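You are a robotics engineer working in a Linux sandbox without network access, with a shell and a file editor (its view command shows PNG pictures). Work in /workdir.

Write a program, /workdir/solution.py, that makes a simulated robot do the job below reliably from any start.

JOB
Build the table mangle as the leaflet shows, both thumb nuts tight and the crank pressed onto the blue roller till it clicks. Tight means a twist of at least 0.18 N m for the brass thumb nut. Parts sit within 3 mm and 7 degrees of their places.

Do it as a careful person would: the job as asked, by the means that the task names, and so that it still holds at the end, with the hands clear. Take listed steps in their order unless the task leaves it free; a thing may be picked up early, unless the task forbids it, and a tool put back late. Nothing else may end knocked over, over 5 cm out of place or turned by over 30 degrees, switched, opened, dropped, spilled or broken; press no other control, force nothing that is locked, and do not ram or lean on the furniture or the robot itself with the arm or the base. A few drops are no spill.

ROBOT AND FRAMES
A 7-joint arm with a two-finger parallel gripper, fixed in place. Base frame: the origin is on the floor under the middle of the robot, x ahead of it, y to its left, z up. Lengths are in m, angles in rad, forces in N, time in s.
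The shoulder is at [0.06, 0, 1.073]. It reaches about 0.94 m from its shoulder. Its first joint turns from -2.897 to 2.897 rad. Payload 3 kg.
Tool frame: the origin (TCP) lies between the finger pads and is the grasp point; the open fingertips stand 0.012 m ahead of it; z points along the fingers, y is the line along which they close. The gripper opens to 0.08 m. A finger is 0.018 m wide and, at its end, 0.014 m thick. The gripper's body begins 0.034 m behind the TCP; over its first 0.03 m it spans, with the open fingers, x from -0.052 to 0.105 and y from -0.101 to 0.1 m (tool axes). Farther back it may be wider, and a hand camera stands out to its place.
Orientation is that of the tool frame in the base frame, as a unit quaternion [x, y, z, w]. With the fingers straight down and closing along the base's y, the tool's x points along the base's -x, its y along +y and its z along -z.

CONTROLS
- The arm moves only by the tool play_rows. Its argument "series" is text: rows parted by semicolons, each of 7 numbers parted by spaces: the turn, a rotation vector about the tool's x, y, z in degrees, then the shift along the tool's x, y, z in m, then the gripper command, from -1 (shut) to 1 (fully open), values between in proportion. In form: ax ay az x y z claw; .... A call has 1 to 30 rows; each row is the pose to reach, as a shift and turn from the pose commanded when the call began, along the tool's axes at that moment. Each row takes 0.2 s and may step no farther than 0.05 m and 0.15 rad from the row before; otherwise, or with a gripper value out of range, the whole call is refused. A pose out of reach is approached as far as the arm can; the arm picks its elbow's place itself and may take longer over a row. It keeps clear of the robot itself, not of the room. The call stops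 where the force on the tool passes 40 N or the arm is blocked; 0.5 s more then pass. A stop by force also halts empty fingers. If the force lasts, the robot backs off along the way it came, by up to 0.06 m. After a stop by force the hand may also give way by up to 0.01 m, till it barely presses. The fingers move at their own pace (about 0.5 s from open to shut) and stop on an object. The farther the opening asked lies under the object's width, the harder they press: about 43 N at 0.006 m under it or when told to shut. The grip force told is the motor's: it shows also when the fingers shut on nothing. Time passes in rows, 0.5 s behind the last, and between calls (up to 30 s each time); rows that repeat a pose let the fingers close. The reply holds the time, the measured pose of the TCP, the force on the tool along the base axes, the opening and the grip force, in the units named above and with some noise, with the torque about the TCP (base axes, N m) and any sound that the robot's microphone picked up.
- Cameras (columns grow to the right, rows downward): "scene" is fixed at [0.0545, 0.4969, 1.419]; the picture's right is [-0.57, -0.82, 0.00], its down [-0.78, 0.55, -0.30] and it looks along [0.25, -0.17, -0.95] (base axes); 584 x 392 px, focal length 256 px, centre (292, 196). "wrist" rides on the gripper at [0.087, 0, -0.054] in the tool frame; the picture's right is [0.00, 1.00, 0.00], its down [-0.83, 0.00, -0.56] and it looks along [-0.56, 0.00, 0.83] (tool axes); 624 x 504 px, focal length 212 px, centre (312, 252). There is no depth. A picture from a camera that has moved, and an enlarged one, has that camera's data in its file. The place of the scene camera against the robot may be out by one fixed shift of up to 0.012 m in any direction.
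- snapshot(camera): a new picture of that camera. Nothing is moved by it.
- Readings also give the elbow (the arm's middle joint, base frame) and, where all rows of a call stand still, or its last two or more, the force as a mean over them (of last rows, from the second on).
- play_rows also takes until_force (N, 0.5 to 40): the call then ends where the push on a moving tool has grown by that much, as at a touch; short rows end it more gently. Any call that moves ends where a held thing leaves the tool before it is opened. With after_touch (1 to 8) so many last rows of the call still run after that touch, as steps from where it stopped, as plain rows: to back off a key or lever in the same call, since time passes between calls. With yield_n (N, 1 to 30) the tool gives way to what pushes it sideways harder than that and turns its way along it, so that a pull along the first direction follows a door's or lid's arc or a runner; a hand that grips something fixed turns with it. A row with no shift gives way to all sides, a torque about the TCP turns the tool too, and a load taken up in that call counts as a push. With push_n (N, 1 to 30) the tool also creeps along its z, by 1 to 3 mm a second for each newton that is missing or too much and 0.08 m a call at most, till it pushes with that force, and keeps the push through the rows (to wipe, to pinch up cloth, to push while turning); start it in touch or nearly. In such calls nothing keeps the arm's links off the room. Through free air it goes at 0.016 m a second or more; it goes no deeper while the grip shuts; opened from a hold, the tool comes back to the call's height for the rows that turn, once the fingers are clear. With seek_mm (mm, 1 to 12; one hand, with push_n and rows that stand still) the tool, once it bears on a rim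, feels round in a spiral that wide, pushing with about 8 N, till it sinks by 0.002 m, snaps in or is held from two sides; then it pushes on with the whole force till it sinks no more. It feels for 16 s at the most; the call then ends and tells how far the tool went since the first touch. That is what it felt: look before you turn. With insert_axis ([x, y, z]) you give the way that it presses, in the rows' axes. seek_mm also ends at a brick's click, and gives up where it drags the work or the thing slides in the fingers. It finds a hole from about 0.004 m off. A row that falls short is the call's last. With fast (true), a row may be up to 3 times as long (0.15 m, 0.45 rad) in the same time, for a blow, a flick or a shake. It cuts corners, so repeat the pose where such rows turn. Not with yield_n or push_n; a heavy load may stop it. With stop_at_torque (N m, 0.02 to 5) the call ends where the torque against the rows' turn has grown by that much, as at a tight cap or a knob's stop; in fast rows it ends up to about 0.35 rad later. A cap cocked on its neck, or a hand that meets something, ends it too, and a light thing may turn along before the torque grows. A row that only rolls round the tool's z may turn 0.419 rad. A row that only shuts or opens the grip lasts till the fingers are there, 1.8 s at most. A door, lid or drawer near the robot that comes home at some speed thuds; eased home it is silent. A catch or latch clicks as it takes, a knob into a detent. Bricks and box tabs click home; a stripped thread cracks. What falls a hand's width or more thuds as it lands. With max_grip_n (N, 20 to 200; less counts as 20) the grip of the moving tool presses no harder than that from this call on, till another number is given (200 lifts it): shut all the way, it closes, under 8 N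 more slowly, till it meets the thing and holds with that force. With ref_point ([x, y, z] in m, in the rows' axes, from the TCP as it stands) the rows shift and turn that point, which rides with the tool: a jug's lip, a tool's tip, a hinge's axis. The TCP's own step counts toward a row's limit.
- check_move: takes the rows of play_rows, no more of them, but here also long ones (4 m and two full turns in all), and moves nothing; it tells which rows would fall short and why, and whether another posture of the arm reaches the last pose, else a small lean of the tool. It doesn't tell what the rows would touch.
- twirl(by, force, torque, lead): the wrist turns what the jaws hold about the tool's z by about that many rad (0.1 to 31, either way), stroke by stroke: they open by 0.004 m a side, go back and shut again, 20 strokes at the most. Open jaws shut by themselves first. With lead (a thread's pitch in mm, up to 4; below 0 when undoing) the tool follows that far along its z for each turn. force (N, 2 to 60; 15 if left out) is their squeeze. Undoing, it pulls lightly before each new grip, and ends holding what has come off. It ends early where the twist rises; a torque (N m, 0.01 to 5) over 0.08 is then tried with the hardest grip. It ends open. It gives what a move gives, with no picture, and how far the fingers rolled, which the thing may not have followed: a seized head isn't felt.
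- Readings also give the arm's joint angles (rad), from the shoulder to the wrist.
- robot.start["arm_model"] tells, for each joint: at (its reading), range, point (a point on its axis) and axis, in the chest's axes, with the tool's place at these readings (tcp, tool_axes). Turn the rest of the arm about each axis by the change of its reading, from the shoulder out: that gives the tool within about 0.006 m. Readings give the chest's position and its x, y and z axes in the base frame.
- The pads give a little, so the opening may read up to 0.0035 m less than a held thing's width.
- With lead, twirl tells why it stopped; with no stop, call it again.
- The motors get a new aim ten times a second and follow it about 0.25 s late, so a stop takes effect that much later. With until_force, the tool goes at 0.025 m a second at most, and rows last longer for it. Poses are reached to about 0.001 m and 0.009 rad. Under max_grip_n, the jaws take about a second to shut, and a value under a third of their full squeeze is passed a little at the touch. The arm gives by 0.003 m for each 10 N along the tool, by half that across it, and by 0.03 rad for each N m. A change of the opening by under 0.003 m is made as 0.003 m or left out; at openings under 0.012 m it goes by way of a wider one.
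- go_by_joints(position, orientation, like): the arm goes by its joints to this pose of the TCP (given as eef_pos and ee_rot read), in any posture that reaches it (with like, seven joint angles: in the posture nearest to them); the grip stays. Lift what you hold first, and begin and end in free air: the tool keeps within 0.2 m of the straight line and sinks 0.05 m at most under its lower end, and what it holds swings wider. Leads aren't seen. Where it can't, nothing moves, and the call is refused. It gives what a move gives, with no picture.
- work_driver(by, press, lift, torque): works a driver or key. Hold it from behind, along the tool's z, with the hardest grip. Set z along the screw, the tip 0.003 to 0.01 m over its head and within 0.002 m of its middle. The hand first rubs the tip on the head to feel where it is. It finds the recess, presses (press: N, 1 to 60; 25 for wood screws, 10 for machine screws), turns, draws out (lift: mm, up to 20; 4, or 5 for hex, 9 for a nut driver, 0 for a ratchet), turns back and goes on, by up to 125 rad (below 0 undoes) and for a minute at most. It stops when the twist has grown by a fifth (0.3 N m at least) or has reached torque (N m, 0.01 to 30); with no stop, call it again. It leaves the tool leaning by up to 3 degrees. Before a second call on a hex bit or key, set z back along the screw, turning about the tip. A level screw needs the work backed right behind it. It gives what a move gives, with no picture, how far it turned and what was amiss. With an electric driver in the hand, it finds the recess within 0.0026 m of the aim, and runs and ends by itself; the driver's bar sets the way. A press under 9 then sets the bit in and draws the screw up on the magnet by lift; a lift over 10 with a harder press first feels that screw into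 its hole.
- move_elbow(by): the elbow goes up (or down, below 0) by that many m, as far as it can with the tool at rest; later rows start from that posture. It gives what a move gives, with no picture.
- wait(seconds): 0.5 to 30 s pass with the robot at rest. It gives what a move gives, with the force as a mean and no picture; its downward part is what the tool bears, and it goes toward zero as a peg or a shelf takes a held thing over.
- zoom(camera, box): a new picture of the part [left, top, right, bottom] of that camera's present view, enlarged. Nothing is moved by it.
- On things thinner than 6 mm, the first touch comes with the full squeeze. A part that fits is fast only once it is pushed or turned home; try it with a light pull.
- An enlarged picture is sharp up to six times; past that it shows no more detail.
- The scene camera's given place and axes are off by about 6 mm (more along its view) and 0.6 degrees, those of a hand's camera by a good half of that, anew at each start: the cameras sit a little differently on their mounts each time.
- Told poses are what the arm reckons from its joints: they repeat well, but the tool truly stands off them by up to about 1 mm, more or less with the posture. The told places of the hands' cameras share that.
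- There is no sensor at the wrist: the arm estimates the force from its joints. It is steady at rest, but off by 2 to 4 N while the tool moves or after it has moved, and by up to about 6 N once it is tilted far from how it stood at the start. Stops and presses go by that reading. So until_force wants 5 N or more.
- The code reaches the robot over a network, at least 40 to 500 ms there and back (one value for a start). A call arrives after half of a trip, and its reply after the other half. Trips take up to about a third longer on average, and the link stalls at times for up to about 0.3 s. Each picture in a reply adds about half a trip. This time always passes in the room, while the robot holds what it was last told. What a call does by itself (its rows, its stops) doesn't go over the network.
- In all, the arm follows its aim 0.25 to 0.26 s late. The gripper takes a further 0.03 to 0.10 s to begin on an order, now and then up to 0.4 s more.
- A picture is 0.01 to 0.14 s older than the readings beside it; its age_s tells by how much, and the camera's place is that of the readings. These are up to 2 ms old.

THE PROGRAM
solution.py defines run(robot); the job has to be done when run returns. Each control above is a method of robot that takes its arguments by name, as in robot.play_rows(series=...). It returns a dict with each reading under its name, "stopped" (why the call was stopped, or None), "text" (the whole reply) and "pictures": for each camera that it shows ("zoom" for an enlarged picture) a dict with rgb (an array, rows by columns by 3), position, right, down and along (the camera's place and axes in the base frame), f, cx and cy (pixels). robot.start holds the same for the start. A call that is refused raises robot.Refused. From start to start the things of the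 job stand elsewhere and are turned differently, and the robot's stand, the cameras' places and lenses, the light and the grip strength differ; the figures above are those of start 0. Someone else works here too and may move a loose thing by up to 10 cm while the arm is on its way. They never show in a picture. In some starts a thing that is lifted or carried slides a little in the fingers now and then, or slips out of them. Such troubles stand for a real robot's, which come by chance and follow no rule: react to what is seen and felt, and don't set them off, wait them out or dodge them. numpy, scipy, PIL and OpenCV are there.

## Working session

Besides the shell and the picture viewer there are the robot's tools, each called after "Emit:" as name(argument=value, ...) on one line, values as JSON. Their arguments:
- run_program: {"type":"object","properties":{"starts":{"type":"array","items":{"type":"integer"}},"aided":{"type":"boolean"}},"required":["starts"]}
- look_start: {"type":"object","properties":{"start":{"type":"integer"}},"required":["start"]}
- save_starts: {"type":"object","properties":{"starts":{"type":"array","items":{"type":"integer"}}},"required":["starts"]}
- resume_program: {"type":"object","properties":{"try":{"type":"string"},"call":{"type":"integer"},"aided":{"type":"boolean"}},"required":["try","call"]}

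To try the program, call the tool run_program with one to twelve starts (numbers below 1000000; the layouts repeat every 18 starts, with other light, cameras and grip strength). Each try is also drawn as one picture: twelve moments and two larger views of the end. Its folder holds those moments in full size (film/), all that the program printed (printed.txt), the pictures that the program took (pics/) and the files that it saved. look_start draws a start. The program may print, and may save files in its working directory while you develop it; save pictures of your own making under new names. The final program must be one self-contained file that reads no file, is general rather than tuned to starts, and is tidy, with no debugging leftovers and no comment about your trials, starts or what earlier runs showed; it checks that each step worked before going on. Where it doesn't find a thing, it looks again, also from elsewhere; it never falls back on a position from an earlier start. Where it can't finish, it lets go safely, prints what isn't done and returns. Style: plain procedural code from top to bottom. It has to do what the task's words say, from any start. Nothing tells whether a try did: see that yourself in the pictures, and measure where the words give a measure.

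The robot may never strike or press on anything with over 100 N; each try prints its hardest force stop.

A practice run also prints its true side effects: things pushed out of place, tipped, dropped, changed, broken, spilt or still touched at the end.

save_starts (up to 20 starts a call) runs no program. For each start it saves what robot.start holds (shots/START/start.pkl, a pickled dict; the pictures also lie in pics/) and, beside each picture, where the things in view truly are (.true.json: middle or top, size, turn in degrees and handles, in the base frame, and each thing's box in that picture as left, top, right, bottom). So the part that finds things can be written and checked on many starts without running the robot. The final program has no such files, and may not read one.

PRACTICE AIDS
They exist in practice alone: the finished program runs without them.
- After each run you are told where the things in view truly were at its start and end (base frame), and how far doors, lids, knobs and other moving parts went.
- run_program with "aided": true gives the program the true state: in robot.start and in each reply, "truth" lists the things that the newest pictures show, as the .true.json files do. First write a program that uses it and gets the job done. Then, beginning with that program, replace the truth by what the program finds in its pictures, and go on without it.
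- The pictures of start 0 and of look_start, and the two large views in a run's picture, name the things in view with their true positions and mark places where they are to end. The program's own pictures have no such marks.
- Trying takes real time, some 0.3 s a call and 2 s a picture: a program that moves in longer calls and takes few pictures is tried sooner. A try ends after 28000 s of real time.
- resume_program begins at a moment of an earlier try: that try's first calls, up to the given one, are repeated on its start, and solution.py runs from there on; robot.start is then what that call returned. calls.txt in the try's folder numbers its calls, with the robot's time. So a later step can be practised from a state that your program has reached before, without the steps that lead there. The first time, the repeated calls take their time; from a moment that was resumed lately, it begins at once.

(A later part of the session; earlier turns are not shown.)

```bash
cd /workdir; cat src/45_frame.py src/50_find.py src/55_room.py
```

```text
# ---------------------------------------------------------------- finding the frame and measuring the camera's mount

def red_patches(view, size):
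    """The pixels that have the frame's red all round them."""
    r, g, b = np.moveaxis(view.soft + 8, -1, 0)
    red = (r > 1.55 * g) & (np.abs(g - b) < 0.3 * (r - g))
    return cv2.erode(red.astype(np.uint8), np.ones((size, size), np.uint8)) > 0


def bench_heading(pictures):
    """In which direction from the shoulder the red parts lie, going by the first pictures."""
    points = [state.tool[:3, 3]]
    for view in map(as_view, pictures.values()):
        pixels = np.argwhere(red_patches(view, 3))[:, ::-1]
        points += list(rays_to_height(view, pixels, state.shoulder[2] - 0.32))
    return np.mean(np.percentile([heading(point - state.shoulder) for point in points], (2, 70)))


def frame_guesses(view):
    """Poses that the frame may have, going by the largest red patches in a view from well above it."""
    rows, columns = np.nonzero(red_patches(view, 13))
    cells, counts = np.unique(np.c_[columns, rows] // 36, axis=0, return_counts=True)
    seeds = (cells[np.argsort(-counts)[:8]] + 0.5) * 36
    return [pose(rays_to_height(view, seed, view.camera[2, 3] - depth)) @ turn(Z, yaw)
            for seed in seeds for depth in (0.41, 0.45, 0.49) for yaw in range(0, 360, 8)]


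def adjust_mount(frame_fits, pad_fits):
    """Sets the camera's mount and the frame's pose so that all the fits, each a (view, pose, weight), agree."""
    terms = []
    for fits, doubt in (frame_fits, trust(0.5, 0.08)), (pad_fits, trust(0.1, 0.5)):
        for view, T, H in fits:
            weight = np.linalg.inv(np.linalg.inv(H + trust(50, 20)) + np.linalg.inv(doubt))
            terms.append((view, inv(view.camera) @ T, np.linalg.cholesky(weight).T, fits is pad_fits))

    def misses(d):
        mount, frame = nudge(np.eye(4), d[:6]), nudge(state.frame, d[6:])
        rows = [root @ gap(view.told @ mount @ seen, view.tool if pads else frame) for view, seen, root, pads in terms]
        return np.concatenate(rows + [np.sqrt(trust(4, 0.5)) @ d[:6], frame[:2, 2] / np.radians(0.02)])

    d = least_squares(misses, np.zeros(12), x_scale=MM).x
    state.mount, state.frame = nudge(np.eye(4), d[:6]), nudge(state.frame, d[6:])
    return misses(d)


def calibrate(frame_views, pad_views):
    """Measures the mount from views of the frame and of the finger pads; gives the worst share of edges found."""
    frame_fits, pad_fits = [], []
    for wide in True, True, True, False, False:
        shares = []
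        for fits, views in (frame_fits, frame_views), (pad_fits, pad_views):
            fits.clear()
            for view in views:
                view.camera = view.told @ state.mount
                if views is frame_views:
                    shape, middle, offsets = FRAME, state.frame, box((-4, 4), (-4, 4), (0,))
                    belief, reaches = trust(10, 2), (8, 6, 4, 3, 2, 1.5, 1)[0 if wide else 4:]
                else:
                    view.screens = []
                    shape, middle, offsets = view.pads, view.tool, box((-3, 3), (-2, 0, 2), range(-8, 9, 2))
                    belief, reaches = trust(3, 0.5), (2, 1.5, 1, 0.7, 0.5, 0.3)[0 if wide else 3:]
                guesses = [middle] + [middle @ shift(*offset) for offset in offsets if wide]
                T, share, H = best_fit(shape, guesses, [view], belief, reaches)
                fits.append((view, T, H))
                shares.append(share)
            misses = adjust_mount(frame_fits, pad_fits)
        log('calibrated', np.round(shares, 2), 'chi %.0f' % (misses ** 2).sum(), g6(state.mount, np.eye(4))) if not wide else None  # dev
    return min(shares)

# ---------------------------------------------------------------- finding the loose parts

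SMALL = "brass bearing", "black bearing", "thumb nut", "spring"
LARGE = "feed shelf", "gutter", "top bar", "plain roller", "blue roller"
YAWS = {"thumb nut": (0, 15), "spring": (0,), "brass bearing": range(0, 180, 12), "black bearing": range(0, 180, 12),
        "crank": range(0, 360, 8), "blue roller": range(0, 360, 4)}


def on_board(points):
    """Points in millimetres on the work board, counted from where the frame stood at first."""
    return apply(inv(state.board), points) / MM


def middle_of(name):
    return SHAPES[name]["span"].mean(0)


def ground_at(points):
    """The height of the board or the table under the points."""
    flat = on_board(points)[..., :2]
    within = ((flat > BOARD_SPAN[:, 0]) & (flat < BOARD_SPAN[:, 1])).all(-1)
    return state.board[2, 3] - BOARD_HEIGHT * MM * ~within


def resting(name, T, spot):
    """The part, turned like T, let down with its middle over a spot."""
    T = pose(spot - T[:3, :3] @ middle_of(name), T[:3, :3])
    corners = apply(T, SHAPES[name]["corners"])
    return pose([0, 0, (ground_at(corners) - corners[:, 2]).max()]) @ T


def usual_turns(name):
    sides = (np.eye(4), turn(X, 180)) if name == "crank" else (np.eye(4),)
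    return [turn(Z, yaw) @ side for side in sides for yaw in YAWS.get(name, range(0, 180, 4))]


def all_turns(name):
    """Turns that cover every way in which a small part can lie."""
    k = np.arange(170) + 0.5
    ups = [turn(Y, np.degrees(np.arccos(1 - 2 * i / 170))) @ turn(Z, 137.508 * i) for i in k]
    if name in ("thumb nut", "spring"):
        return [inv(up) for up in ups if name != "spring" or up[2, 2] > -0.1]
    return [turn(Z, yaw) @ up for up in ups if up[2, 1] >= 0 for yaw in range(0, 360, 15)]


def board_colour(view):
    pixels = project(view, apply(state.board, box(range(-390, 460, 15), range(-265, -60, 15), (0,)) * MM))
    return np.median(sample(view.soft, pixels[inside(view, pixels)][None])[0], axis=0)


def tinted(name, pixels):
    """Which pixels have the part's colour, going by the board's grey."""
    r, g, b = np.moveaxis(pixels / state.grey, -1, 0)
    warm, light = (r - b) / (r + b + 0.3), (r + g + b) / 3
    red = (r > 1.5 * g) & (np.abs(g - b) < 0.35 * (r - g))
    grey, yellow = np.abs(warm) < 0.13, ((warm > 0.13) | (warm > 0.03) & (light > 1.6)) & ~red
    black = grey & (light < 0.9)
    return {"gutter": grey, "spring": grey, "top bar": red, "blue roller": warm < -0.13, "black bearing": black,
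            "crank": yellow | black}.get(name, yellow)


def colour_share(name, view, T):
    """How well the part's outline is filled with its colour; a spring mirrors much of what is round it."""
    mask = cv2.erode(silhouette(view, SHAPES[name], T), np.ones((3, 3), np.uint8)) > 0
    for screen, place in view.screens:
        mask &= silhouette(view, screen, place) == 0
    share = tinted(name, view.soft[mask]).mean() if mask.any() else 0
    return min(1, share / (0.55 if name == "spring" else 0.8))


def widened(mask, pixels):
    size = 2 * int(round(pixels)) + 1
    return cv2.dilate(mask.astype(np.uint8), cv2.getStructuringElement(cv2.MORPH_ELLIPSE, (size, size))) > 0


def scale_of(view):
    """Pixels for each millimetre on the board."""
    return view.f * MM / (view.camera[2, 3] - state.board[2, 3])


def stray_edges(view, things):
    """The pixels of sharp edges on the work area that no known thing accounts for."""
    pixels = np.dstack(np.meshgrid(*map(np.arange, view.rgb.shape[1::-1]))) + 0.5
    x, y, _ = np.moveaxis(on_board(rays_to_height(view, pixels, state.board[2, 3])), -1, 0)
    inward = np.minimum(np.minimum(x - BOARD_SPAN[0, 0], BOARD_SPAN[0, 1] - x),
                        np.minimum(y - BOARD_SPAN[1, 0], BOARD_SPAN[1, 1] - y))
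    known = np.abs(inward - 2) < 3
    for shape, T in [(FRAME, state.frame), (HOLDERS, state.board), *view.screens, *things]:
        known |= silhouette(view, shape, T) > 0
    detail = np.linalg.norm(view.soft - cv2.GaussianBlur(view.soft, (0, 0), 1.2), axis=2)
    sharp = detail > 0.06 * (view.soft.mean(2) + 25)
    work_area = (np.abs(x - 30) < 500) & (y > -312) & (y < np.where(x < -260, 130, 62))
    return sharp & work_area & ~widened(known, 3.5 * scale_of(view))


def over_board(view, mask):
    """The pixels of a mask as points just over the board."""
    return rays_to_height(view, np.argwhere(mask)[:, ::-1] + 0.5, state.board[2, 3] + 8 * MM)


def lead_of(name):
    """How much better an odd pose has to fit than the usual one; a spring's coils offer edges everywhere."""
    return 0.14 if name == "spring" else 0.06


def refine(name, guesses, views, screens):
    """The best of the guesses, drawn onto the views, with the share of its edges and colour that they bear out."""
    if not guesses:
        return None, 0, 0
    shape, level = SHAPES[name], trust((6, 6, 0.3), (0.1, 0.1, 8))
    reaches = np.array([3, 2.5, 2, 1.5, 1, 0.7]) * (2.2 if name in LARGE else 1.5 if name == "crank" else 1)
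    T, share, _ = best_fit(shape, guesses, views, level, reaches, screens)
    if name in LARGE:
        guesses = [T] + [slid for _, slid in search(shape, [T], views[0], 1.5, 45, 1, tinted(name, views[0].soft))]
        T, share, _ = best_fit(shape, guesses, views, level, reaches[2:], screens)
    leaning = best_fit(shape, [T, *guesses], views, trust((6, 6, 3), 3 if name in LARGE else 8), reaches, screens)
    if leaning[1] > share + lead_of(name):
        T, share, _ = leaning
    return T, share, colour_share(name, views[0], T)


def guess_near(name, turns, spot, window, view, keep):
    guesses = [resting(name, T, spot) for T in turns]
    return search(SHAPES[name], guesses, view, 1 if name in SMALL else 2, window, keep, tinted(name, view.soft))


def large_parts(views, names, things):
    """The best match in the views for each of the named large parts, if it is good enough."""
    hunches = {name: [] for name in names}
    for view in views:
        points = over_board(view, stray_edges(view, things))
        cells, counts = np.unique(np.round(points[:, :2] / 0.09), axis=0, return_counts=True)
        for x, y in cells[counts > 25 * scale_of(view) ** 2] * 0.09:
            for name in names:
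                found = guess_near(name, usual_turns(name), np.array([x, y, state.board[2, 3]]), 50, view, 2)
                hunches[name] += [(score, T, view) for score, T in found]
    matches = []
    for name in names:
        for _, T, view in sorted(hunches[name], key=lambda hunch: -hunch[0])[:8]:
            spot = apply(T, middle_of(name))
            others = [other for other in views if other is not view and inside(other, project(other, spot), 30)]
            T, edges, colour = refine(name, [T], [view] + others, things)
            shown = max(inside(v, project(v, apply(T, SHAPES[name]["p"]))).mean() for v in views)
            matches.append((edges * colour * shown, name, T))
    found = {}
    for score, name, T in sorted(matches, key=lambda match: -match[0]):
        if score > 0.4 and all(clearance(SHAPES[name], T, SHAPES[other], place) > -4 for other, place in found.items()):
            if name not in found: log('   large %s %.2f' % (name, score), on_board(apply(T, middle_of(name))).round())  # dev
            found.setdefault(name, T)
    return [Part(name, T) for name, T in found.items()]


def small_spots(views, things):
    """Where something lies that is not among the known things, the plainest first: its place, its length
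    and how much of it has the colour of each kind of part."""
    patches = []
    for view in views:
        stray = stray_edges(view, things)
        count, labels = cv2.connectedComponents(widened(stray, 4.5 * scale_of(view)).astype(np.uint8))
        patches += [(view, stray & (labels == k)) for k in range(1, count)]
    spots = []
    for view, mask in sorted(patches, key=lambda patch: -patch[1].sum() / scale_of(patch[0]) ** 2):
        points = over_board(view, mask)
        (x, y), sides, _ = cv2.minAreaRect(np.float32(points[:, :2] / MM))
        place = np.array([x * MM, y * MM, ground_at(np.array([x * MM, y * MM, 0])) + 8 * MM])
        if len(points) > 20 * scale_of(view) ** 2 and min(sides) > 7:
            if all(np.linalg.norm(place - other.place) > max(18, 0.4 * other.length) * MM for other in spots):
                spots.append(SimpleNamespace(place=place, length=max(sides), area=len(points) / scale_of(view) ** 2,
                                             tints={name: tinted(name, view.soft[mask]).mean() for name in SHAPES}))
    return spots

# ---------------------------------------------------------------- room for the hand, and ways through it

AMPLE = 30


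def clearance(shape, T, other, place):
    """Millimetres between two shapes (a little less near corners), up to AMPLE; below zero they overlap."""
    least = AMPLE
    to_other = inv(place) @ T
    for moved, fixed, between in (shape, other, to_other), (other, shape, inv(to_other)):
        low, high = fixed["span"] + [[-AMPLE * MM], [AMPLE * MM]]
        corners = apply(between, moved["box"])
        if (corners.min(0) > high).any() or (corners.max(0) < low).any():
            return AMPLE
        points = apply(between, moved["skin"])
        points = points[((points > low) & (points < high)).all(1)]
        if len(points):
            least = min(least, -depth_in(fixed, points).max() / MM)
    return least


def ground():
    """The board, the table, the walls at its ends and what stands behind the board."""
    return [(shape, state.board) for shape in (BOARD, TABLE, BASKETS, *WALLS)] + state.leaflet


def placed(parts):
    return [(SHAPES[part.name], part.T) for part in parts]


def standing(but=None):
    """The parts, the frame and the board's holders, as (shape, pose)."""
    return placed(part for part in state.built + state.loose if part is not but) + [
        (FRAME, state.frame), (HOLDERS, state.board)]


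def least_room(shape, T, things):
    return min([AMPLE] + [clearance(shape, T, *thing) for thing in things])


def hand_room(tool, opening, but=None):
    """The hand's least clearance; the fingers may come close to the ground and to the part named."""
    return min(least_room(PALM, tool, ground() + standing()),
               least_room(hand_shapes(round(opening))[1], tool, standing(but)))


def free_room(tool):
    """The least clearance of the hand and of what it holds."""
    things = ground() + standing()
    moving = [(PALM, tool), (hand_shapes(round(max(state.width, state.opening)))[1], tool)]
    if state.held:
        moving.append((SHAPES[state.held.name], tool @ state.held.T))
    return min(least_room(shape, T, things) for shape, T in moving)


def in_reach(*tools):
    return reach_margins(tools)[1].min() > 0.08


def arm_follows(path):
    return track(path, state.joints)[1] > min(0.04, joint_margin(state.joints) - 0.02)


def raise_elbow():
    """The elbow drifts aside as the arm goes to and fro; this brings it up again."""
    upright, margin = elbow_up(state.tool)
    sunk = np.diff(arm_chain([state.joints, upright[0]])[2][:, 3, 2])[0]
    if sunk > 0.012 and margin[0] > 0.1 and abs(state.joints[4]) < 1.5:
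        note(state.robot.move_elbow(by=float(sunk)))
        log('elbow %.3f' % sunk, state.joints, g6(state.tool, state.aim))  # dev


def glide(goal):
    """Goes straight to a pose, well above everything."""
    for path in crossings(state.aim, goal):
        if arm_follows(path):
            return follow(path)
    raise Trouble("the arm cannot get to a pose")


def keeps_clear(start, path, room):
    return all(free_room(T) >= room for A, B in zip([start] + path, path) for T in line(A, B, 20, 8))


def way_to(goal):
    """The lowest way to a pose that keeps clear of everything: up, across and down."""
    at_start, at_goal = (min(18, free_room(T) - 1.5) for T in (state.aim, goal))
    straight = line(state.aim, goal, 15)
    if max(distance(state.aim, goal)) < 20 and keeps_clear(state.aim, straight, min(at_start, at_goal)):
        return straight
    lowest = max(state.aim[2, 3], goal[2, 3])
    for z in lowest, *np.arange(lowest + 0.02, max(lowest + 0.07, state.board[2, 3] + 0.36), 0.02):
        start, end = at_height(state.aim, z), at_height(goal, z)
        up, down = line(state.aim, start, 30), line(end, goal, 25)
        for across in crossings(start, end) if in_reach(end) else ():
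            if arm_follows(up + across + down):
                if keeps_clear(start, across, 18) and keeps_clear(state.aim, up, min(at_start, 3)) \
                        and keeps_clear(end, down, min(at_goal, 8)):
                    return up + across + down
                break
    return None


def easy_poses():
    """Upright poses of the tool, in its present direction from the shoulder, at which the arm has much play."""
    out = pose(state.shoulder) @ turn(Z, heading(state.aim[:3, 3] - state.shoulder))
    return [at_height(out @ shift(mm), state.board[2, 3] + height * MM) @ pointing_down(yaw)
            for height in (130, 210, 290) for mm in (440, 520) for yaw in (180, 90, -90)]


def travel(goal):
    """Goes to a pose, by way of an easier one where the arm cannot get there at once."""
    for _ in range(2):
        if free_room(state.aim) > 6:
            raise_elbow()
        if (way := way_to(goal)) is not None:
            return follow(way)
        log('DETOUR', state.joints, on_board(state.aim[:3, 3]), on_board(goal[:3, 3]), free_room(goal)); checkpoint()  # dev
        ways = (way_to(easy) for easy in easy_poses() if free_room(easy) > 18)
        follow(next((way for way in ways if way), []))
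    raise Trouble("no clear way was found")


def draw_back():
    """Leaves a tight place by the way that the hand came in."""
    if state.way_back is not None:
        (way, start), state.way_back = state.way_back, None
        move(pose(way * max(0, (start - state.aim)[:3, 3] @ way)) @ state.aim, step=10)
```

```bash
cd /workdir; cat src/60_look.py src/65_survey.py
```

```text
# ---------------------------------------------------------------- looking

def pointing_down(yaw, tilt=0):
    """Fingers down, the camera's side toward the heading yaw; a tilt above zero lifts the camera's side."""
    return turn(Z, yaw) @ turn(X, 180) @ turn(Y, tilt)


def extent(name, T):
    return apply(T, SHAPES[name]["box"])


def in_sight(points, tool, but=None):
    """The share of the points that nothing hides from the hand's camera."""
    eye = (tool @ CAMERA)[:3, 3]
    hidden = np.zeros(len(points), bool)
    for shape, T in standing(but):
        if shape is not HOLDERS:
            hidden |= hidden_by(shape, apply(inv(T), points), apply(inv(T), eye))
    return 1 - hidden.mean()


def look_at(spot, radius, part=None, unlike=None):
    """Two pictures of a spot's surroundings, from two places a little apart that show most of the part there.
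    Unlike is a view from whose side they are not to be taken."""
    points = spot + box((-radius, radius), (-radius, radius), (-8, 12)) * MM
    targets = spot + box((-8, 8), (-8, 8), (6,)) * MM
    if part:
        skin = SHAPES[part.name]["skin"]
        targets = apply(part.T, skin[::1 + len(skin) // 40])
    options = []
    for height in np.array([0, 45, 110]) + max(140, 1.6 * radius):
        for slant in 22, 40:
            for yaw in range(0, 360, 30):
                eye = pose(spot) @ turn(Z, yaw) @ shift(height * np.tan(np.radians(slant)), 0, height)
                if unlike is None or unit(unlike.camera[:2, 3] - spot[:2]) @ eye[:2, 0] < 0.2:
                    pair = [eye @ shift(y=side * 0.28 * height) @ pointing_down(0) @ pose(-CAMERA[:3, 3]) for side in ENDS]
                    options.append(SimpleNamespace(cost=height + 3 * slant, pair=pair))
    joints, margins = elbow_up([option.pair for option in options])
    for option, q, margin in zip(options, joints[::2], margins.reshape(-1, 2).min(1)):
        option.cost += 25 * abs(q[6] - state.joints[6]) + 400 * max(0, 0.22 - margin) if margin > 0.08 else np.inf
    best, least = None, np.inf
    for option in sorted(options, key=lambda option: option.cost):
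        if option.cost >= least:
            break
        cost = option.cost + 300 * sum(1 - in_sight(targets, tool, part) for tool in option.pair)
        if cost < least and all(free_room(tool) > 22 for tool in option.pair):
            best, least = option, cost
    if best is None:
        raise Trouble("there is no clear view of a part")
    views = []
    for tool in sorted(best.pair, key=lambda tool: distance(tool, state.aim)[0]):
        travel(tool)
        views.append(photo(points, 0))
    return views


def find_frame():
    """Looks down on the bench till the frame shows, then measures it and the camera's mount from three sides."""
    bench = bench_heading(state.robot.start["pictures"])
    for aside, out in (0, 440), (18, 390), (-18, 390), (0, 480), (40, 310), (-40, 310):
        above = pose(state.shoulder) @ turn(Z, bench + aside) @ shift(out, 0, 50) @ pointing_down(180, out / 20 - 12)
        glide(above)
        view = photo(apply(above, box((-900, 900), (-900, 900), (100,)) * MM))
        guesses = [T for _, T in search(ROUGH_FRAME, frame_guesses(view), view, 4, 50, 6)]
        if not guesses:
            continue
        rough, share, _ = best_fit(FRAME, guesses, [view], trust(30, (0.3, 0.3, 8)), (14, 12, 10, 8, 6, 6))
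        log('overview', bench, aside, share)  # dev
        if share > 0.6 and measure_frame(pose(rough[:3, 3]) @ turn(Z, heading(rough[:, 0]))):
            state.board, view.camera = state.frame, view.told @ state.mount
            return find_leaflet(view)
    raise Trouble("the mangle's frame was not found")


def measure_frame(rough):
    facing = heading(state.shoulder - rough[:3, 3])
    front = heading(-rough[:, 1])
    front += 180 * (np.cos(np.radians(front - facing)) < 0)
    frame_views, pad_views = [], []
    for side in 0, -70, 70:
        tool = pose(rough[:3, 3]) @ turn(Z, front) @ shift(15, 0, 290) @ pointing_down(side)
        if not in_reach(tool):
            return False
        glide(tool)
        frame_views.append(photo(apply(rough, FRAME["corners"]), 8 if side else 22))
        if side:
            set_opening(70 if side < 0 else 30)
            pad_views.append(photo(apply(state.tool, hand_shapes(round(state.width))[0]["corners"]), 8))
            state.opening = FULL_OPENING
        else:
            guesses = [raised(rough, z) @ shift(y=-9) @ turn(Z, half + yaw) @ shift(y=9)
                       for z in range(-36, 37, 9) for half in (0, 180) for yaw in range(-6, 7, 2)]
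            guesses = [T for _, T in search(ROUGH_FRAME, guesses, frame_views[0], 2, 30, 4)]
            rough, share, _ = best_fit(FRAME, guesses, frame_views, trust(20, (1, 1, 5)), (6, 4, 3, 2, 1.5))
            if share < 0.6:
                return False
    state.frame = rough
    return calibrate(frame_views, pad_views) > 0.5


def find_leaflet(view):
    """Measures where the leaflet stands, for the hand to keep clear of it; looks again from elsewhere if need be."""
    guesses = [state.board @ shift(x, y, -BOARD_HEIGHT) @ turn(Z, yaw)
               for x in range(-140, 221, 40) for y in range(70, 211, 20) for yaw in range(-24, 25, 3)]
    for aside in 0, -130, 130, 0:
        found = [T for _, T in search(LEAFLET, guesses, view, 4, 16, 40)] or guesses[:1]
        T, share, _ = best_fit(LEAFLET, found, [view], trust((30, 30, 0.3), (0.1, 0.1, 8)), (14, 12, 10, 8, 6, 6),
                               [(FRAME, state.frame)])
        log('leaflet %.2f' % share, g6(T, state.frame), on_board(T[:3, 3]))  # dev
        if share > 0.7:
            state.leaflet = [(LEAFLET_STAND, T)]
            return
        glide(state.board @ shift(aside, -120, 330) @ pointing_down(-90, 10))
        view = photo(apply(state.board, box((-400, 450), (0, 300), (0, 260)) * MM))
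    raise Trouble("the leaflet, which the hand has to keep clear of, was not found")


def survey_views(aside):
    """Three overlapping pictures of the whole board from above; the camera stands aside by so many millimetres."""
    views = []
    for x in sorted((-270, 30, 320), reverse=bool(on_board(state.tool[:3, 3])[0] > 30)):
        tools = [state.board @ shift(x * inward + aside, y, 360) @ pointing_down(-90, tilt) @ pose(-CAMERA[:3, 3])
                 for inward, y, tilt in ((1, -160, 20), (1, -170, 10), (0.85, -190, 0), (0.7, -220, 0))]
        travel(next((tool for tool in tools if in_reach(tool)), tools[-1]))
        views.append(photo(apply(state.board, box((x - 225, x + 225), (-335, 110), (0,)) * MM), 0))
    return views

# ---------------------------------------------------------------- keeping track of the loose parts

def radius_of(name):
    return np.linalg.norm(np.diff(SHAPES[name]["span"], axis=0)) / 2 / MM


def centre_of(part):
    return apply(part.T, middle_of(part.name))


def lean_of(name, T):
    """Degrees by which a part leans out of the way that it usually lies."""
    if name.endswith("roller"):
        return abs(tilt_of(T[:3, 0]) - 90)
    lean = tilt_of(T[:3, 2])
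    return min(lean, 180 - lean) if name in ("spring", "crank") else lean


def missing():
    """The names of the parts whose whereabouts are not known."""
    names = [step.name for step in STEPS]
    for part in state.built + state.loose + [state.held] * bool(state.held):
        names.remove(part.name)
    return list(dict.fromkeys(names))


def at_heights(name, T, view):
    """Poses that look alike in a view: the part a little higher or lower on its line of sight."""
    ray = apply(T, middle_of(name)) - view.camera[:3, 3]
    return [pose(ray / ray[2] * mm * MM) @ T for mm in (0, -4, 4, -8, 8)]


def plausible(part, views, but):
    """Whether a part could lie there: mostly in sight, not in another part and not sunk in the ground."""
    shape = SHAPES[part.name]
    points = apply(part.T, shape["skin"][::1 + len(shape["skin"]) // 40])
    others = placed(other for other in state.built + state.loose if other is not but)
    return (max(in_sight(points, view.tool, but) for view in views) > 0.6
            and least_room(shape, part.T, ground()[:2] + others) > -3.5)


def best_match(names, spot, views, but=None):
    """Which of the named parts lies near a spot, and how, with the share of it that the views bear out."""
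    best, most = None, 0.5
    for turns in usual_turns, all_turns:
        for name in [name for name in names if turns is usual_turns or name in SMALL]:
            window = 40 if name == "crank" and not but else 16
            if turns is usual_turns:
                guesses = [T for _, T in guess_near(name, turns(name), spot, window, views[0], 4)]
            else:
                guesses = [T for view in views for _, guess in guess_near(name, turns(name), spot, window, view, 5)
                           for T in at_heights(name, guess, view)]
            T, edges, colour = refine(name, guesses + ([but.T] if but else []), views, standing(but))
            score = edges * colour
            if T is not None: log('   %s %s e%.2f c%.2f lean %.0f' % (name, turns.__name__[0], edges, colour, lean_of(name, T)), plausible(Part(name, T), views, but))  # dev
            if score > most + lead_of(name) * bool(best and turns is all_turns) and plausible(Part(name, T), views, but):
                best, most = Part(name, T), score
        if most > 0.78:
            break
    if best and best.name == "spring" and best.T[2, 2] < 0:
        best.T = best.T @ shift(z=24) @ turn(X, 180)
    seen_log(best, most, spot, views)  # dev
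    return best, most


def locate(part):
    """Measures how a loose part lies, from a second side if need be; forgets it where it is gone."""
    views = [None]
    for _ in range(2):
        views = look_at(centre_of(part), radius_of(part.name) + 10, part, views[0])
        match, score = best_match([part.name], centre_of(part), views, part)
        if score > 0.58:
            part.T = match.T
            return
    state.loose.remove(part)
    raise Trouble("the %s is no longer where it was" % part.name)


def follow_frame(views, reaches, mm):
    """The frame stands loose on the board. Where the views show that it has slid by more than so many millimetres,
    it and all that is in it are taken to stand there."""
    T, share, _ = fit(FRAME, state.frame, views, trust((6, 6, 0.7), (0.1, 0.1, 3)), reaches, placed(state.built + state.loose))
    slid = at_height(pose(T[:3, 3]) @ turn(Z, heading(T[:, 0])), state.frame[2, 3]) @ inv(state.frame)
    ends = apply(state.frame, box((-UPRIGHT_X, UPRIGHT_X), (0,), (0,)) * MM)
    if share > 0.5 and np.abs(apply(slid, ends) - ends).max() > mm * MM:
        log('FRAME MOVED %.2f' % share, g6(inv(state.board) @ slid @ state.frame, np.eye(4)))  # dev
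        state.frame = slid @ state.frame
        for part in state.built:
            part.T = slid @ part.T
    return T


def still_there(part, views):
    views = sorted(views, key=lambda view: np.linalg.norm(project(view, centre_of(part)) - WRIST_SIZE / 2))[:1]
    T, edges, colour = refine(part.name, [part.T], views, standing(part))
    log('   still', part.name, '%.2f %.2f' % (edges, colour), '%.1f' % distance(T, part.T)[0])  # dev
    return edges * min(colour / 0.75, 1) > 0.4 and distance(T, part.T)[0] < 7


def survey():
    """Looks over the whole board for the missing parts, each time from a little elsewhere,
    and goes close to whatever lies there unexplained."""
    state.opening = FULL_OPENING
    views = survey_views((0, -70, 70)[state.surveys % 3])
    state.surveys += 1
    state.grey = np.median([board_colour(view) for view in views], axis=0)
    keep_views(views, 'wide')  # dev
    follow_frame(views, (9, 7, 5, 4, 3, 3), 3)
    state.loose = [part for part in state.loose if still_there(part, views)]
    state.loose += large_parts(views, [name for name in missing() if name in LARGE], placed(state.built + state.loose))
    log('survey, large done; missing', missing())  # dev
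    tried, doubtful = [], []
    while wanted := [name for name in missing() if name not in LARGE]:
        spot = next((spot for spot in small_spots(views, placed(state.built + state.loose))
                     if all(np.linalg.norm(spot.place - place) > 10 * MM for place in tried)), None)
        if spot is None:
            break
        tried.append(spot.place)
        names = [name for name in wanted if spot.tints[name] > (0.15 if name == "black bearing" else 0.4)]
        log('spot', on_board(spot.place).round(), 'len %.0f area %.0f' % (spot.length, spot.area), names)  # dev
        if names:
            match, score = best_match(names, spot.place, look_at(spot.place, 70 if "crank" in names else 36))
            if match:
                (state.loose if score > 0.68 else doubtful).append(match)
    for match in doubtful:
        if match.name in missing() and least_room(SHAPES[match.name], match.T, placed(state.loose)) > -3:
            state.loose.append(match)
    log('survey done; missing', missing())  # dev
```

```bash
cd /workdir; cat src/70_grip.py
```

```text
# ---------------------------------------------------------------- taking hold of parts and putting them down

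HOVER = 38


def around(count):
    return [turn(Z, 180 * k / count)[:3, 0] for k in range(count)]


def grip_spots(name):
    """Where a part can be gripped from above: (point, line of closing, width, tilts of the tool, cost)."""
    slight, wide = (0, 8, 16, -8, -16, 26), (0, 10, -10, 15, -15, 25, -25, -30, 35, 46)
    if name in ("gutter", "plain roller", "blue roller", "top bar"):
        z, width = {"gutter": (18, 55.4), "top bar": (22.5, 13.8)}.get(name, (0, 38))
        return [((x, 0, z), Y, width, slight, abs(x) / 5) for x in (0, 12, -12, 22, -22, 31, -31)]
    if name.endswith("bearing"):
        peg = [((0, 0, 27.5), X, 9, (0, 10, -10, 15, -15), 0)] if name == "black bearing" else []
        return peg + [((0, y, 7), X, 23, wide, abs(y)) for y in (0, 3, -3)] + [((0, 0, 7), Y, 27.8, wide, 12)]
    if name == "spring":
        return [((0, 0, z), axis, 17.6, wide, cost) for z, cost in ((18, 0), (12, 10)) for axis in around(8)]
    if name == "thumb nut":
        return [((0, 0, 10.5), turn(Z, 15)[:3, :3] @ axis, 25, wide, 0) for axis in around(6)]
    if name == "crank":
        return [((x, 0, 0), Y, 22, tilts, 5 - x + cost) for x in (1, 3, 5)
                for tilts, cost in (((-16, -22, -28), 0), ((0, 16, 22, 28), 25))]
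    return [((0, 0, 53), Y, 43.8, slight, 0)]


def squared_up(held, point, axis):
    """How a part lies in the hand once the jaws have closed on it along an axis through a point."""
    across = held[:3, :3] @ axis
    spot = apply(held, np.array(point) * MM)
    straight = Rotation.align_vectors([Y * np.sign(across[1])], [across])[0].as_matrix()
    return pose(spot * [1, 0, 1], straight) @ pose(-spot) @ held


def grip_at(part, tool, point, axis, width, cost, back=Z):
    return SimpleNamespace(tool=tool, point=point, axis=axis, width=width, cost=cost, back=back,
                           held=squared_up(inv(tool) @ part.T, point, axis))


def within_reach(grips):
    """Those grips that the arm reaches, the plainest first."""
    if not grips:
        return []
    joints, margins = reach_margins([(grip.tool, raised(grip.tool, HOVER), pose(grip.back * HOVER * MM) @ grip.tool)
                                     for grip in grips])
    margins = margins.reshape(-1, 3).min(1)
    for grip, q, margin in zip(grips, joints[::3], margins):
        grip.cost += abs(q[6] - 0.8) + 30 * max(0, 0.2 - margin)
    return sorted((grip for grip, margin in zip(grips, margins) if margin > 0.08), key=lambda grip: grip.cost)


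def top_grips(part):
    """Ways to take a part from above as it lies."""
    grips = []
    for point, axis, width, tilts, cost in grip_spots(part.name):
        across = part.T[:3, :3] @ axis
        for side in (90, -90) if abs(across[2]) < 0.55 else ():
            for tilt, roll in product(tilts, (0, 4, -4) if part.name.endswith("roller") else (0,)):
                upright = pose(apply(part.T, np.array(point) * MM)) @ turn(part.T[:3, 0], roll)
                tool = upright @ pointing_down(heading(across) + side, tilt)
                tips = apply(tool, hand_shapes(round(width + 6))[0]["corners"])
                tool = pose([0, 0, max(0, (ground_at(tips) - tips[:, 2]).max() + 1.5 * MM)]) @ tool
                awkward = cost + abs(tilt) / 4 + abs(roll) + 20 * abs(across[2])
                grips.append(grip_at(part, tool, point, axis, width, awkward, upright[:3, 2]))
    return within_reach(grips)


def leg_grips(shelf):
    """Ways to take the feed shelf by a leg, from the side: in its place the rollers leave no room above it."""
    grips = []
    for side in TWO_WAYS:
        for end in ENDS:
            leg = side @ shift(end * 65, 0, 29)
            tool = leg @ turn(Z, end * 25) @ shift(y=-6) @ pointing_down(90, 62)
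            grips.append(grip_at(shelf, shelf.T @ tool, leg[:3, 3] / MM, tool[:3, 1], 16, 0, -(shelf.T @ tool)[:3, 2]))
    return within_reach(grips)


def pick_room(part, grip):
    """Sets how far the jaws open for a grip, and gives the hand's clearance on the way in to it."""
    tools = [pose(grip.back * mm * MM) @ grip.tool for mm in (0, 12, HOVER)]
    room, grip.opening = max((min(play, *(hand_room(tool, grip.width + 2 * play, part) for tool in tools)),
                              grip.width + 2 * play) for play in (7, 4))
    return room


def best_of(options, room_for, enough):
    """The option with the least cost, where each millimetre of room short of enough costs dearly."""
    best, least = None, np.inf
    for option in sorted(options, key=lambda option: option.cost):
        if option.cost >= least:
            break
        room = room_for(option)
        cost = option.cost + 6 * max(0, enough - room)
        if room > 1 and cost < least:
            best, least = option, cost
    return best


def seat_for(held, width, step):
    """The step's place, among its like turns, that leaves the hand most room, and that room."""
    best = None, -1
    tools = [[state.frame @ pose(step.way * back * MM) @ seat @ inv(held) for back in (0, -step.depth / 2, -step.depth)]
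             for seat in step.seats]
    joints, margins = reach_margins(tools)
    for seat, path, q, margin in zip(step.seats, tools, joints[::3], margins.reshape(-1, 3)):
        if margin.min() > 0.08 and tilt_of(-path[0][:3, 2]) < step.lean:
            room = min(hand_room(tool, width + 6) for tool in path)
            room = min(room, 12) - 0.1 * abs(q[6] - 0.8)
            best = max(best, (seat, room), key=lambda option: option[1])
    return best


def plan_grip(part, step):
    """A grip in which the part can be put in its place."""
    def room_for(grip):
        room = pick_room(part, grip)
        return min(room + 4, seat_for(grip.held, grip.width, step)[1]) if room > 1.5 else 0

    if lean_of(part.name, part.T) > (5 if part.name in (*SMALL, "feed shelf") else 10):
        return None
    return best_of(leg_grips(part) if part.name == "feed shelf" else top_grips(part), room_for, 9)


def way_down(name, held, width):
    """How to hold the tool to set a held part down on the origin, and what that costs: mainly the lean left over."""
    options = []
    for tilt in range(-36, 65, 2):
        tool = pointing_down(0, tilt)
        corners = apply(tool @ held, SHAPES[name]["corners"])
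        tool = pose(-np.r_[apply(tool @ held, middle_of(name))[:2], corners[:, 2].min()]) @ tool
        fall = max(0, 1 - apply(tool, hand_shapes(round(width + 10))[1]["corners"])[:, 2].min() / MM,
                   3 - apply(tool, PALM["corners"])[:, 2].min() / MM)
        options.append((lean_of(name, tool @ held) + 4 * fall + abs(tilt) / 20, raised(tool, fall)))
    return min(options, key=lambda option: option[0])


def plan_shift(part):
    """A grip in which the part can be set down elsewhere, as upright as may be."""
    grips = top_grips(part)
    for grip in grips:
        grip.cost += 1.5 * way_down(part.name, grip.held, grip.width)[0]
    return best_of(grips, lambda grip: pick_room(part, grip), 4)


def check_again(part):
    """A last look from close by; sets the part's pose right, or forgets it where it is no longer there."""
    view = photo(extent(part.name, part.T), 5)
    T, share, _ = fit(SHAPES[part.name], part.T, [view], trust((1.5, 1.5, 0.7), (0.5, 0.5, 2)), screens=standing(part))
    log('hover fit %.2f' % share, g6(T, part.T)); show(view, part.name, T)  # dev
    if share < 0.45 or distance(T, part.T)[0] > 4:
        state.loose.remove(part)
        raise Trouble("the %s is no longer where it was" % part.name)
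    moved, part.T = T @ inv(part.T), T
    return moved


def look_in_hand(doubt):
    """Measures how the part lies between the fingers. It is taken to lie as believed, within the doubt,
    unless the picture clearly shows that it has slid or swung."""
    held = state.held
    view = photo(extent(held.name, state.tool @ held.T), 8)
    shape, screens = SHAPES[held.name], standing()
    free, reaches = trust((2, 0.2, 2), (0.6, 2, 0.6), view.tool), (3, 2, 1.5, 1, 0.7, 0.5)
    T, share, _ = fit(shape, view.tool @ held.T, [view], doubt, reaches[1:], screens)
    for along, down, swings in ((-3, 0, 3), (0, 3), (-8, 0, 8)), (range(-10, 11, 4), (0, 4, 8, 12), range(-60, 61, 10)):
        guesses = [view.tool @ shift(x, 0, z) @ turn(Y, a) @ held.T for x in along for z in down for a in swings]
        if len(guesses) > 20:
            guesses = sorted(guesses, key=lambda guess: -fit(shape, guess, [view], free, (3, 2))[1])[:8]
        slid = best_fit(shape, guesses, [view], free, reaches, screens)
        log('in hand %.2f/%.2f w %.1f' % (share, slid[1], state.width), g6(inv(view.tool) @ T, held.T), g6(inv(view.tool) @ slid[0], held.T))  # dev
        if slid[1] > share + 0.14:
            T, share, _ = slid
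        if share > 0.55:
            break
    show(view, held.name, T)  # dev
    if share < 0.35:
        raise Trouble("the %s does not lie in the hand as it should" % held.name)
    held.T = inv(view.tool) @ T


def close_on(tool, back, width):
    """Feels the open hand in to a pose and shuts it on something of that width."""
    state.way_back = back, state.aim
    move(pose(back * (HOVER - 8) * MM) @ tool, step=15)
    if feel(tool, -back, 8, HOVER) > 2:
        raise Trouble("the fingers met something on their way in")
    opening = state.opening
    set_opening(0)
    log('gripped w %.1f of %.1f F' % (state.width, width), state.force.round(1), g6(state.tool, tool))  # dev
    if not -4 < state.width - width < 2.5:
        set_opening(opening)
        raise Trouble("the jaws did not close on the part as they should")


def pick(part, grip):
    log('grip', part.name, np.round(grip.point), grip.axis, 'tilt %.0f' % np.degrees(np.arcsin(grip.tool[2, 0])), grip.opening)  # dev
    state.opening = grip.opening
    travel(pose(grip.back * HOVER * MM) @ grip.tool)
    close_on(check_again(part) @ grip.tool, grip.back, grip.width)
    state.loose.remove(part)
    state.held = SimpleNamespace(name=part.name, width=grip.width, tries=0,
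                                 T=squared_up(inv(state.tool) @ part.T, grip.point, grip.axis))
    state.way_back = Z, raised(state.aim, HOVER)
    look_in_hand(trust((1, 1, 0.2), (0.2, 0.2, 1)))
    draw_back()


def let_go(play=3):
    """Opens the jaws a little; gives the part as it was left."""
    held, state.held = state.held, None
    part = Part(held.name, state.tool @ held.T)
    set_opening(held.width + 2 * play)
    return part


def levelled(name, T):
    """A part as it comes to rest on the board when it is let go in a pose."""
    up = T[:3, 2] * (np.sign(T[2, 2]) if name in ("spring", "crank") else 1)
    R = Rotation.align_vectors([Z], [up])[0].as_matrix() if lean_of(name, T) < 45 else np.eye(3)
    return resting(name, pose(R=R) @ T, apply(T, middle_of(name)))


def free_places(held):
    """Tool poses that set the held part down on a free spot of the board, the handiest first."""
    drop = way_down(held.name, held.T, held.width)[1]
    spots = apply(state.board, box(range(-350, 420, 30), range(-240, 0, 30), (0,)) * MM)
    taken = np.vstack([apply(T, shape["skin"][::5]) for shape, T in standing()])
    room = np.array([np.linalg.norm(taken[:, :2] - spot[:2], axis=1).min() / MM for spot in spots])
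    tools = np.array([pose(spot) @ turn(Z, yaw) @ drop for spot in spots[room > 40] for yaw in range(0, 360, 30)])
    joints, margins = reach_margins(tools)
    costs = (np.linalg.norm(tools[:, :2, 3] - state.aim[:2, 3], axis=1) / MM / 8 + 5 * np.abs(joints[:, 6] - 0.8)
             - 100 * np.minimum(margins, 0.35) - np.repeat(np.minimum(room[room > 40], 40 + 1.3 * radius_of(held.name)), 12))
    return [tools[k] for k in np.argsort(costs) if margins[k] > 0.1]


def put_down():
    """Sets the held part down on a free spot from which it can be taken to its place."""
    held = state.held
    step = next(step for step in STEPS if step.name == held.name)
    best, tested = None, 0
    for tool in free_places(held):
        part = Part(held.name, levelled(held.name, tool @ held.T))
        hand = [PALM, hand_shapes(round(held.width + 10))[1]]
        if (ground_at(extent(part.name, part.T)).min() == state.board[2, 3] and in_reach(raised(tool, 2 * HOVER))
                and least_room(SHAPES[part.name], part.T, standing()) > 18
                and all(least_room(shape, tool, standing()) > 10 for shape in hand)):
            state.loose.append(part)
            handy = lean_of(part.name, part.T) > 45 or plan_grip(part, step)
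            state.loose.remove(part)
            best, tested = tool if handy or best is None else best, tested + 1
            if handy or tested > 40:
                break
    if best is None:
        raise Trouble("there is no free spot for the %s" % held.name)
    log('put down', held.name, on_board(best[:3, 3]), 'tilt %.0f' % np.degrees(np.arcsin(best[2, 0])), 'lean %.0f' % lean_of(held.name, best @ held.T), 'tested', tested)  # dev
    travel(raised(best, 20))
    state.way_back = Z, state.aim
    feel(best, -Z, 7, HOVER)
    part = let_go(5)
    state.loose.append(Part(part.name, levelled(part.name, part.T)))
    state.way_back = -state.aim[:3, 2], state.aim @ shift(z=-HOVER)
    draw_back()


def in_the_way(part):
    """A neighbour without which the part could be taken."""
    others = [other for other in state.loose if other is not part]
    for other in sorted(others, key=lambda other: np.linalg.norm(centre_of(other) - centre_of(part)))[:5]:
        state.loose.remove(other)
        grip = plan_shift(part)
        state.loose.append(other)
        if grip and plan_shift(other):
            return other
    raise Trouble("the hand cannot get at the %s" % part.name)


def fetch(step):
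    """Finds a part for the step and takes it; one that lies badly, or is in the way, is first set down elsewhere."""
    for _ in range(5):
        if missing():
            survey()
        parts = [part for part in state.loose if part.name == step.name]
        if not parts:
            raise Trouble("no %s was found" % step.name)
        part = min(parts, key=lambda part: lean_of(part.name, part.T) // 5 - 0.01 * on_board(centre_of(part))[0] / 100)
        locate(part)
        if grip := plan_grip(part, step):
            return pick(part, grip)
        if not (grip := plan_shift(part)):
            part = in_the_way(part)
            locate(part)
            grip = plan_shift(part)
        if grip:
            pick(part, grip)
            put_down()
    raise Trouble("the %s could not be laid handy" % step.name)
```

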